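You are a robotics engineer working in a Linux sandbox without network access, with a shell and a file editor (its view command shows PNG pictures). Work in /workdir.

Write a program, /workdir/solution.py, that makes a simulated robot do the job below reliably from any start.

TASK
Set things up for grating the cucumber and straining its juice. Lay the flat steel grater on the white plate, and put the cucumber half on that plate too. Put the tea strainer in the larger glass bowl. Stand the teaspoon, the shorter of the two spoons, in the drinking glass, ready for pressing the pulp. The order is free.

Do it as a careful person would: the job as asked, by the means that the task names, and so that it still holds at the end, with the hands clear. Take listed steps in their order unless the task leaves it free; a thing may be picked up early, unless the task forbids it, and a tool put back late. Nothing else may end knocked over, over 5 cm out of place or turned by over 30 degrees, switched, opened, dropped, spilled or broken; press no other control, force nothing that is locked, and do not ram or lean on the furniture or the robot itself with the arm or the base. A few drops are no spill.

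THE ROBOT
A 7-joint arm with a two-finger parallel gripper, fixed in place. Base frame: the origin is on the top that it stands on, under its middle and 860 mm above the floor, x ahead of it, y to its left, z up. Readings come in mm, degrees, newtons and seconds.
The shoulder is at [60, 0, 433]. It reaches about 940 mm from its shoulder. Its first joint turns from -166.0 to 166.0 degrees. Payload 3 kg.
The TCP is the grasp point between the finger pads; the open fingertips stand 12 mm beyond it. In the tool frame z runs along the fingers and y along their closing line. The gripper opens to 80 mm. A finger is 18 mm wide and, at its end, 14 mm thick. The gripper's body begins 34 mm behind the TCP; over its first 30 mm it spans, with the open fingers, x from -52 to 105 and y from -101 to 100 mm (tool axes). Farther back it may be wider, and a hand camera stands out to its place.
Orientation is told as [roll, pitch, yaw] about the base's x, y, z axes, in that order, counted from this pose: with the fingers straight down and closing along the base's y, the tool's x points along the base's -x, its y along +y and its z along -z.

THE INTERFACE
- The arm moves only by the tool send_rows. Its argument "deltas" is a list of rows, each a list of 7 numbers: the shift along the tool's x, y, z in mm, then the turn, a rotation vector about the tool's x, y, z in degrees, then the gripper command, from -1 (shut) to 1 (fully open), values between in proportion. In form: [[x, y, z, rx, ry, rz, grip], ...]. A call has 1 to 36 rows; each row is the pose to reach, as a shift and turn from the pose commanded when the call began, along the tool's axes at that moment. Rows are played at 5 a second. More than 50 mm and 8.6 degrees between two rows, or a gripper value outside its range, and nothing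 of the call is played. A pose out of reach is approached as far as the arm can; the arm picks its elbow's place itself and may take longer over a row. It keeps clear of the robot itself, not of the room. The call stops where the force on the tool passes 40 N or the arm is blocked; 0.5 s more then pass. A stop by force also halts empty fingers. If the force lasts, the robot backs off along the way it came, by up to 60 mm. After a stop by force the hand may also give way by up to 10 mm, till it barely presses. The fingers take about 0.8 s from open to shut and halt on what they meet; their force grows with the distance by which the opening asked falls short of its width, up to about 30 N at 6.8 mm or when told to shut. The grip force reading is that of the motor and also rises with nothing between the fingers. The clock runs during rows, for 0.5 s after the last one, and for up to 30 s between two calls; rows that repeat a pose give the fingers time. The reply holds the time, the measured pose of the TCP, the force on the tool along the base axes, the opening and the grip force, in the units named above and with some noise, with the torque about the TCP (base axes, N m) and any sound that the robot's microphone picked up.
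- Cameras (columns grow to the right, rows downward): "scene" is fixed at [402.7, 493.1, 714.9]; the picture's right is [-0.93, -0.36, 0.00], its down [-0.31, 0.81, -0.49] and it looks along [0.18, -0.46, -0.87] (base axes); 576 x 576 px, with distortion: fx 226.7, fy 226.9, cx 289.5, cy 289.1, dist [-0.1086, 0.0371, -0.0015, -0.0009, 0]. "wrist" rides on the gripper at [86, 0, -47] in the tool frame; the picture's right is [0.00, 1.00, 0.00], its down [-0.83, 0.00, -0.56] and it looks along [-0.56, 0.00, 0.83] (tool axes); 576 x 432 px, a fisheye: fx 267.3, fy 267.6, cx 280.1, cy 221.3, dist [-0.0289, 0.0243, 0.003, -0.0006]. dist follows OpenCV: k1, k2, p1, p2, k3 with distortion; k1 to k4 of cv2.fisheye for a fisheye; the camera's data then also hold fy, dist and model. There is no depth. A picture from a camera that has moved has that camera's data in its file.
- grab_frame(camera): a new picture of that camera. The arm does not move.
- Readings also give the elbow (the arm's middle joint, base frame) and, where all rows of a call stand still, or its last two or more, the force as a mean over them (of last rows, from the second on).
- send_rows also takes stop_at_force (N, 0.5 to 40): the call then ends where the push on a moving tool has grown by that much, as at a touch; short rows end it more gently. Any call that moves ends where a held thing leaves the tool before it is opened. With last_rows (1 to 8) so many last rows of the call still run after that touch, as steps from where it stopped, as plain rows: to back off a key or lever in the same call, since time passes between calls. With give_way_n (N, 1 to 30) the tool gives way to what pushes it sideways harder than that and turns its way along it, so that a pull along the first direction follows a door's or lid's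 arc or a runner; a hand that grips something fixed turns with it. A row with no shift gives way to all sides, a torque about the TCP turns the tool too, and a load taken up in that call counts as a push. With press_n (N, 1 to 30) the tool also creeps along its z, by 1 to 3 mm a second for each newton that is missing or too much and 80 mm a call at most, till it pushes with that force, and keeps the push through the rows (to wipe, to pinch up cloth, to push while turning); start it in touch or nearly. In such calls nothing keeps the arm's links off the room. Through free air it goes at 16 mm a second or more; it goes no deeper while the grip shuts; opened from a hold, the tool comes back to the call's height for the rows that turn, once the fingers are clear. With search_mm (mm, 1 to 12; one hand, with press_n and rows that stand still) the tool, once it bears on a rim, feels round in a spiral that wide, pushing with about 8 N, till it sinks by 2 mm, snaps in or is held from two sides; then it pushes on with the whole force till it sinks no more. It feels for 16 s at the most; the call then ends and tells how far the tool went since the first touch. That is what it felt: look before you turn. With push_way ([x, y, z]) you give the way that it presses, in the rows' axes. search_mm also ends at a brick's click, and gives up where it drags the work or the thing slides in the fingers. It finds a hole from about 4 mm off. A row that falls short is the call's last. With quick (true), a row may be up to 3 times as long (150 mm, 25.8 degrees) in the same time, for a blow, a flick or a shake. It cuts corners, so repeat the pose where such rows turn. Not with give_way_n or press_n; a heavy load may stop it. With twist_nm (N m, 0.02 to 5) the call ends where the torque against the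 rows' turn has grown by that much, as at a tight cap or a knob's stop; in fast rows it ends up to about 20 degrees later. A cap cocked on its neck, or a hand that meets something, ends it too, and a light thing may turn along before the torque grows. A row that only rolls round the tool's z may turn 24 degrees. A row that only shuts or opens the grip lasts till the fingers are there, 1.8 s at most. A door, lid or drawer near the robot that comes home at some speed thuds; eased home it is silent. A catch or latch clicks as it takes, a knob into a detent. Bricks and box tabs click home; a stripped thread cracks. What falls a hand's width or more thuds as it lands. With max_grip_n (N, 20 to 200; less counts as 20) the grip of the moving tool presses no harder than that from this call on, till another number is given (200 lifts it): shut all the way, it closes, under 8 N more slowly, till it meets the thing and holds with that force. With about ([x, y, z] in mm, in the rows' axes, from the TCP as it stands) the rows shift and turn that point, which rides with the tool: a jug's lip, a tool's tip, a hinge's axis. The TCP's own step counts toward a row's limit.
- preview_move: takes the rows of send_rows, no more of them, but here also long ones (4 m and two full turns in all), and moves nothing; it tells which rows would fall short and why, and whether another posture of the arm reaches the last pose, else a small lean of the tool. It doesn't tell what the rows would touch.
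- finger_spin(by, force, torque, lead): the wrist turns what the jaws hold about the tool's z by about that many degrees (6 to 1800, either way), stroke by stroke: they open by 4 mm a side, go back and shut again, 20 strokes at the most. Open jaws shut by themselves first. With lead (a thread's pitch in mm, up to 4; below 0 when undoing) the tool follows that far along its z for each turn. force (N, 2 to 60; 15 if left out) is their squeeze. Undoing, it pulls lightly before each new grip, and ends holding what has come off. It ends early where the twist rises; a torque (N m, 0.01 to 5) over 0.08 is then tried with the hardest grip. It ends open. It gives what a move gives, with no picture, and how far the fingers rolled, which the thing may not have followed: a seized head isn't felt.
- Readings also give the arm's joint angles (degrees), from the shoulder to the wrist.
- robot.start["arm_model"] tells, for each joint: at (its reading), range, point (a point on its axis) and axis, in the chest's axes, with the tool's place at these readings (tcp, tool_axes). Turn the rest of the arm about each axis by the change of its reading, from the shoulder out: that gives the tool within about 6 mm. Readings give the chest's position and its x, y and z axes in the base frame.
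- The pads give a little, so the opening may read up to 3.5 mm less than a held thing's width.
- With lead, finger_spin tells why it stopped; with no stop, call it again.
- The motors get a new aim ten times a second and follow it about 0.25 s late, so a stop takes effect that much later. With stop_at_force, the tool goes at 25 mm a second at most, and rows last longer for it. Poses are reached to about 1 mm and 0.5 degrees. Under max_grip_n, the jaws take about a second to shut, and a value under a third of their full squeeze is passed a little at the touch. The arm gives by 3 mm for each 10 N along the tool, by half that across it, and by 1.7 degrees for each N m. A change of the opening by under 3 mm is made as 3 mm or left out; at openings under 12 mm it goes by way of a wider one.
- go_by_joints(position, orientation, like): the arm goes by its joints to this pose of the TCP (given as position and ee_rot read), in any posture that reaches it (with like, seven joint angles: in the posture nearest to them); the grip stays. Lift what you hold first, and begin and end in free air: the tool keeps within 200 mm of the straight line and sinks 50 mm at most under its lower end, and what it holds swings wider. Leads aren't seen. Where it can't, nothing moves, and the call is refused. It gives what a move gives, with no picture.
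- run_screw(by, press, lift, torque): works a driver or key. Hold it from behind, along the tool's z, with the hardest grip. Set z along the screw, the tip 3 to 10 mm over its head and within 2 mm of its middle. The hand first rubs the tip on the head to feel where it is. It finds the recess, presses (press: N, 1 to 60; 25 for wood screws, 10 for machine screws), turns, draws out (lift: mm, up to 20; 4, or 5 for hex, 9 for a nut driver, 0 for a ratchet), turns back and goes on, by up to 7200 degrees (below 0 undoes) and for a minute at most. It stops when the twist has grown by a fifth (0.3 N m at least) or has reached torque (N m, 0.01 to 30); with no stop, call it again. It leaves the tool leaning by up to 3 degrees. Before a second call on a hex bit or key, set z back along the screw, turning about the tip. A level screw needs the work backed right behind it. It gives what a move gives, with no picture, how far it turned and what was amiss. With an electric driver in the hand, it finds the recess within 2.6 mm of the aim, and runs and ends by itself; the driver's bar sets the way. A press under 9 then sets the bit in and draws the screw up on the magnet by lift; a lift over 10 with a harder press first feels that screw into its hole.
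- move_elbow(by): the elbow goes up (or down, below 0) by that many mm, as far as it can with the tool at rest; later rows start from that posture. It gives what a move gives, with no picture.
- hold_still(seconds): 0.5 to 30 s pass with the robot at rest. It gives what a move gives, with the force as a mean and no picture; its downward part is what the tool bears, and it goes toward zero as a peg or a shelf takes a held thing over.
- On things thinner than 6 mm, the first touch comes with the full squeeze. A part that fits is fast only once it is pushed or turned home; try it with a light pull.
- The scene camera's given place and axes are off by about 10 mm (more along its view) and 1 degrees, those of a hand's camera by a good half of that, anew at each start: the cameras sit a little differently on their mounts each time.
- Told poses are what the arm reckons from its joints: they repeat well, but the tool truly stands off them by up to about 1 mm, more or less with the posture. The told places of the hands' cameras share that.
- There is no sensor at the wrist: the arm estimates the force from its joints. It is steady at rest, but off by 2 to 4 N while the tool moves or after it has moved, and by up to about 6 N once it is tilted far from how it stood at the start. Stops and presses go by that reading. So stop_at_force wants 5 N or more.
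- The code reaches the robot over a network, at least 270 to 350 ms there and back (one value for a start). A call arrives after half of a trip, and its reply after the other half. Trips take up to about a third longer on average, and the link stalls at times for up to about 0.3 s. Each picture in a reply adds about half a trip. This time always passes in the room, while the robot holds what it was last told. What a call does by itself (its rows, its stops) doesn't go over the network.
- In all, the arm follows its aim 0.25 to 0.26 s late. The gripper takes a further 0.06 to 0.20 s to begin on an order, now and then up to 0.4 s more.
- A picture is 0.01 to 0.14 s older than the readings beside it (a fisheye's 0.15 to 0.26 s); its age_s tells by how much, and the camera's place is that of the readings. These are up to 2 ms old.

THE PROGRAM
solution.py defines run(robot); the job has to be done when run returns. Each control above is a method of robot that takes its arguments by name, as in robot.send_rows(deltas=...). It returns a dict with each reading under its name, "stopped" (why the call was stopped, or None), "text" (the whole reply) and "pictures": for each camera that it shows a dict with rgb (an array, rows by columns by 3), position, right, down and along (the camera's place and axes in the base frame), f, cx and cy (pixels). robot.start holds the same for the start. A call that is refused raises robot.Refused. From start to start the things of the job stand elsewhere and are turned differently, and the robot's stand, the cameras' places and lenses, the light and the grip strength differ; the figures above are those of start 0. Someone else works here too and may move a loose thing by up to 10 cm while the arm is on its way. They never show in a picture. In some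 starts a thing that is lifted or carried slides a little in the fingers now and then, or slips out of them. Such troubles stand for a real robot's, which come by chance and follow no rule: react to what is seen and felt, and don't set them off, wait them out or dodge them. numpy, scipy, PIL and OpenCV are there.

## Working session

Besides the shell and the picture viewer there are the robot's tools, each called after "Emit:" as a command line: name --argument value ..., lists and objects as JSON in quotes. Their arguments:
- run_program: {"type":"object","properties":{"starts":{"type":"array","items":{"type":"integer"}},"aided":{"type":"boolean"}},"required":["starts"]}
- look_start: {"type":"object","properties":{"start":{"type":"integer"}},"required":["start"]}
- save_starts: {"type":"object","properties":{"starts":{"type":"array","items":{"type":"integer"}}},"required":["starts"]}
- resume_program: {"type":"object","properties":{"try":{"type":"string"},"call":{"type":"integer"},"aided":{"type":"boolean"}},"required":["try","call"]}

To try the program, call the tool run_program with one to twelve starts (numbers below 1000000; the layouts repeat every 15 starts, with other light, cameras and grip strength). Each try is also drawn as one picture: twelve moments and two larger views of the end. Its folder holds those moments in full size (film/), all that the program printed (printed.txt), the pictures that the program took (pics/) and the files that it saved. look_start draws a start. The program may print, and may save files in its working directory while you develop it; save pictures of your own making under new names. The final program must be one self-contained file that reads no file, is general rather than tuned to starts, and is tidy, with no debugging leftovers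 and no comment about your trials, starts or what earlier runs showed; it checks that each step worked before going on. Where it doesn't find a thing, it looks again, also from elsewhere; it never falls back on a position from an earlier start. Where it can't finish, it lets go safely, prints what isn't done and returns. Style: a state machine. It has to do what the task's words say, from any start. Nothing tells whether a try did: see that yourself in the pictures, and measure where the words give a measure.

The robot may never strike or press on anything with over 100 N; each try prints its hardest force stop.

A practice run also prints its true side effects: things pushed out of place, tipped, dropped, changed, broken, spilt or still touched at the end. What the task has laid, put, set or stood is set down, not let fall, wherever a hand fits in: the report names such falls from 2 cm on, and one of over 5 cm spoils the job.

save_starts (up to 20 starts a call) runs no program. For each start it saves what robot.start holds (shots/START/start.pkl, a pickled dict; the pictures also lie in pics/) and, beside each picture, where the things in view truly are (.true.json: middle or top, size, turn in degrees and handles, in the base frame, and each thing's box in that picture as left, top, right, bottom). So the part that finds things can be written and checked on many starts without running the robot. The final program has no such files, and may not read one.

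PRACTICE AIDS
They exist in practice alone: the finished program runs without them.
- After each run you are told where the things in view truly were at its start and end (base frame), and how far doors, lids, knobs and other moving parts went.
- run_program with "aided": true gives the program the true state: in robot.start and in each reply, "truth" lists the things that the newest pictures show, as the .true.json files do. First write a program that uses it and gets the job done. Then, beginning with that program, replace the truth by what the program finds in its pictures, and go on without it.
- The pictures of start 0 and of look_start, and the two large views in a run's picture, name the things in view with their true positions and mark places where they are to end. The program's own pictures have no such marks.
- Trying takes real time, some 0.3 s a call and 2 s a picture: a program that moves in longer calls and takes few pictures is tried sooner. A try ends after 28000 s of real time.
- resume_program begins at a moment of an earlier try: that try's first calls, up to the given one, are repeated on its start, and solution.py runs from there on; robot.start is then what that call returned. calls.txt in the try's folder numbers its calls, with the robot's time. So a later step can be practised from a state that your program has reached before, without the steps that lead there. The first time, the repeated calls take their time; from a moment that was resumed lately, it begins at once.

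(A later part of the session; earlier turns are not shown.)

View /tmp/s.png

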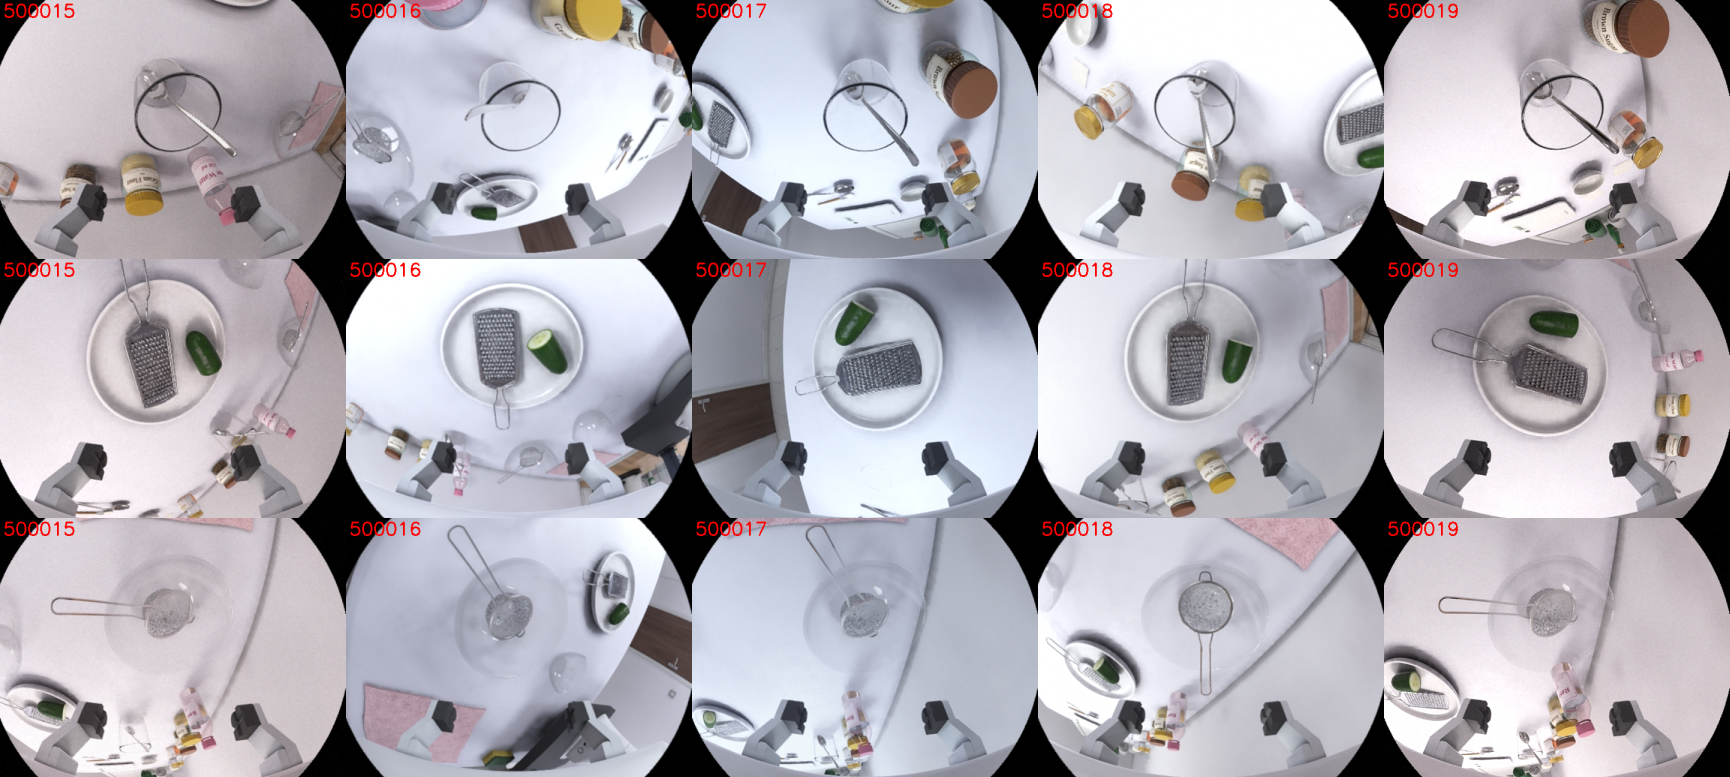

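View /tmp/s43.png

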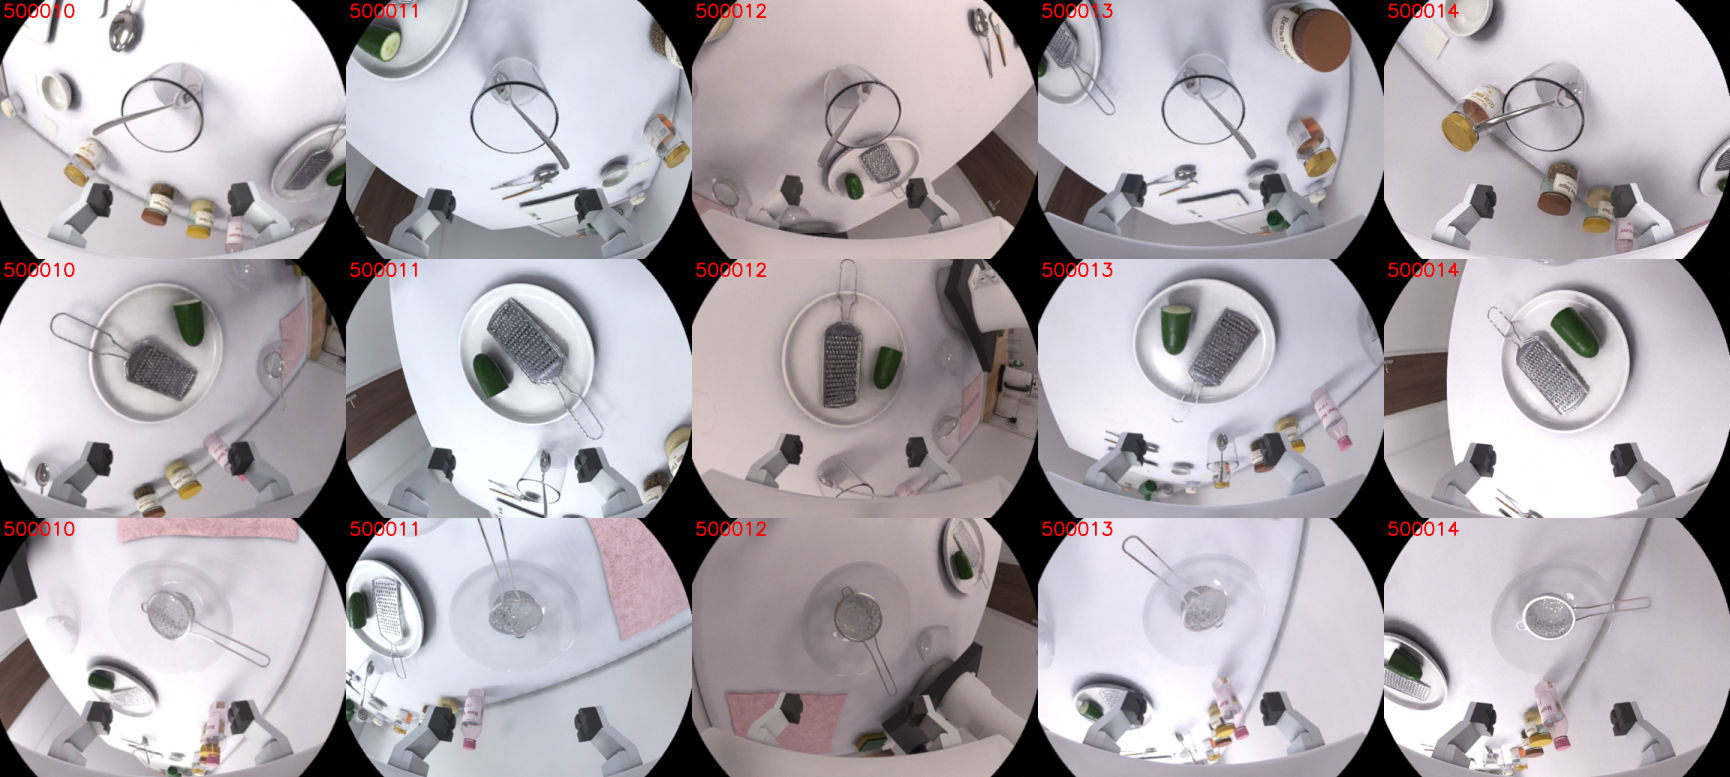

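```bash
cd /workdir && md5sum solution.py dev_v11/final.py && python3 -m py_compile solution.py && wc -l solution.py && grep -nE "truth|open\(|pickle|imwrite|np\.save|np\.load" solution.py; ls -d */ | head -50
```

```text
64d61a997b400bcd43fe3749a96f0d26  solution.py
64d61a997b400bcd43fe3749a96f0d26  dev_v11/final.py
2043 solution.py
__pycache__/
dev/
dev_v1/
dev_v10/
dev_v11/
dev_v2/
dev_v3/
dev_v4/
dev_v5/
dev_v6/
dev_v7/
dev_v8/
dev_v9/
pics/
runs/
shots/
start0/
```

```bash
cd /workdir && for f in $(find . -name printed.txt | grep -E "04[0-4]" | sort); do echo "== $f"; cat $f | cut -c1-200; done | head -250
```

```text
== ./runs/040_start75/printed.txt
The teaspoon has slid in the fingers.
CARRY: no way to set the teaspoon down
The teaspoon has slid in the fingers.
Done: lay the grater on the plate
Done: put the cucumber half on the plate
Done: put the tea strainer in the larger bowl
Done: stand the teaspoon in the glass
== ./runs/040_start76/printed.txt
Done: lay the grater on the plate
Done: put the cucumber half on the plate
Done: put the tea strainer in the larger bowl
Done: stand the teaspoon in the glass
== ./runs/040_start77/printed.txt
Done: lay the grater on the plate
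Done: put the cucumber half on the plate
Done: put the tea strainer in the larger bowl
Done: stand the teaspoon in the glass
== ./runs/040_start78/printed.txt
Done: lay the grater on the plate
Done: put the cucumber half on the plate
Done: put the tea strainer in the larger bowl
Done: stand the teaspoon in the glass
== ./runs/040_start79/printed.txt
Done: lay the grater on the plate
Done: put the cucumber half on the plate
Done: put the tea strainer in the larger bowl
Done: stand the teaspoon in the glass
== ./runs/041_start80/printed.txt
DESCEND: the grater does not show where it was
APPROACH: no way to take the grater
APPROACH: no way to take the grater
APPROACH: no way to take the grater
APPROACH: no way to take the grater
APPROACH: no way to take the grater
APPROACH: no way to take the grater
APPROACH: no way to take the grater
APPROACH: no way to take the grater
Not done: lay the grater on the plate
Done: put the cucumber half on the plate
Done: put the tea strainer in the larger bowl
Done: stand the teaspoon in the glass
== ./runs/041_start81/printed.txt
CARRY: the teaspoon has slipped out
The teaspoon has turned in the fingers.
The teaspoon has turned in the fingers.
The teaspoon has turned in the fingers.
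Done: lay the grater on the plate
Done: put the cucumber half on the plate
Done: put the tea strainer in the larger bowl
Done: stand the teaspoon in the glass
== ./runs/041_start82/printed.txt
LIFT: the teaspoon has slipped out
Done: lay the grater on the plate
Done: put the cucumber half on the plate
Done: put the tea strainer in the larger bowl
Done: stand the teaspoon in the glass
== ./runs/041_start83/printed.txt
Done: lay the grater on the plate
Done: put the cucumber half on the plate
Done: put the tea strainer in the larger bowl
Done: stand the teaspoon in the glass
== ./runs/041_start84/printed.txt
DESCEND: the grater does not show where it was
Done: lay the grater on the plate
Done: put the cucumber half on the plate
Done: put the tea strainer in the larger bowl
Done: stand the teaspoon in the glass
== ./runs/042_start115/printed.txt
Done: lay the grater on the plate
Done: put the cucumber half on the plate
Done: put the tea strainer in the larger bowl
Done: stand the teaspoon in the glass
== ./runs/042_start86/printed.txt
LIFT: the grater has slipped out
CARRY: the grater has slipped out
The tea strainer has slid in the fingers.
LIFT: the teaspoon has slipped out
Done: lay the grater on the plate
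Done: put the cucumber half on the plate
Done: put the tea strainer in the larger bowl
Done: stand the teaspoon in the glass
== ./runs/042_start87/printed.txt
Done: lay the grater on the plate
Done: put the cucumber half on the plate
Done: put the tea strainer in the larger bowl
Done: stand the teaspoon in the glass
== ./runs/042_start88/printed.txt
Done: lay the grater on the plate
Done: put the cucumber half on the plate
Done: put the tea strainer in the larger bowl
Done: stand the teaspoon in the glass
== ./runs/042_start89/printed.txt
APPROACH: the tea strainer does not show where it was
The teaspoon has slid in the fingers.
Done: lay the grater on the plate
Done: put the cucumber half on the plate
Done: put the tea strainer in the larger bowl
Done: stand the teaspoon in the glass
== ./runs/043_start500010/printed.txt
DESCEND: the grater does not show where it was
Done: lay the grater on the plate
Done: put the cucumber half on the plate
Done: put the tea strainer in the larger bowl
Done: stand the teaspoon in the glass
== ./runs/043_start500011/printed.txt
DESCEND: the grater does not show where it was
The teaspoon has slid in the fingers.
Done: lay the grater on the plate
Done: put the cucumber half on the plate
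Done: put the tea strainer in the larger bowl
Done: stand the teaspoon in the glass
== ./runs/043_start500012/printed.txt
Done: lay the grater on the plate
Done: put the cucumber half on the plate
Done: put the tea strainer in the larger bowl
Done: stand the teaspoon in the glass
== ./runs/043_start500013/printed.txt
Done: lay the grater on the plate
Done: put the cucumber half on the plate
Done: put the tea strainer in the larger bowl
Done: stand the teaspoon in the glass
== ./runs/043_start500014/printed.txt
Done: lay the grater on the plate
Done: put the cucumber half on the plate
Done: put the tea strainer in the larger bowl
Done: stand the teaspoon in the glass
== ./runs/044_start500015/printed.txt
DESCEND: the teaspoon does not show where it was
Done: lay the grater on the plate
Done: put the cucumber half on the plate
Done: put the tea strainer in the larger bowl
Done: stand the teaspoon in the glass
== ./runs/044_start500016/printed.txt
The grater has slid in the fingers.
The grater has turned in the fingers.
CARRY: the grater has slipped out
DESCEND: the tea strainer does not show where it was
The tea strainer has slid in the fingers.
Done: lay the grater on the plate
Done: put the cucumber half on the plate
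Done: put the tea strainer in the larger bowl
Done: stand the teaspoon in the glass
== ./runs/044_start500017/printed.txt
Done: lay the grater on the plate
Done: put the cucumber half on the plate
Done: put the tea strainer in the larger bowl
Done: stand the teaspoon in the glass
== ./runs/044_start500018/printed.txt
LIFT: the teaspoon has slipped out
The teaspoon has turned in the fingers.
Done: lay the grater on the plate
Done: put the cucumber half on the plate
Done: put the tea strainer in the larger bowl
Done: stand the teaspoon in the glass
== ./runs/044_start500019/printed.txt
LIFT: the grater has slipped out
The teaspoon has slid in the fingers.
Done: lay the grater on the plate
Done: put the cucumber half on the plate
Done: put the tea strainer in the larger bowl
Done: stand the teaspoon in the glass
```

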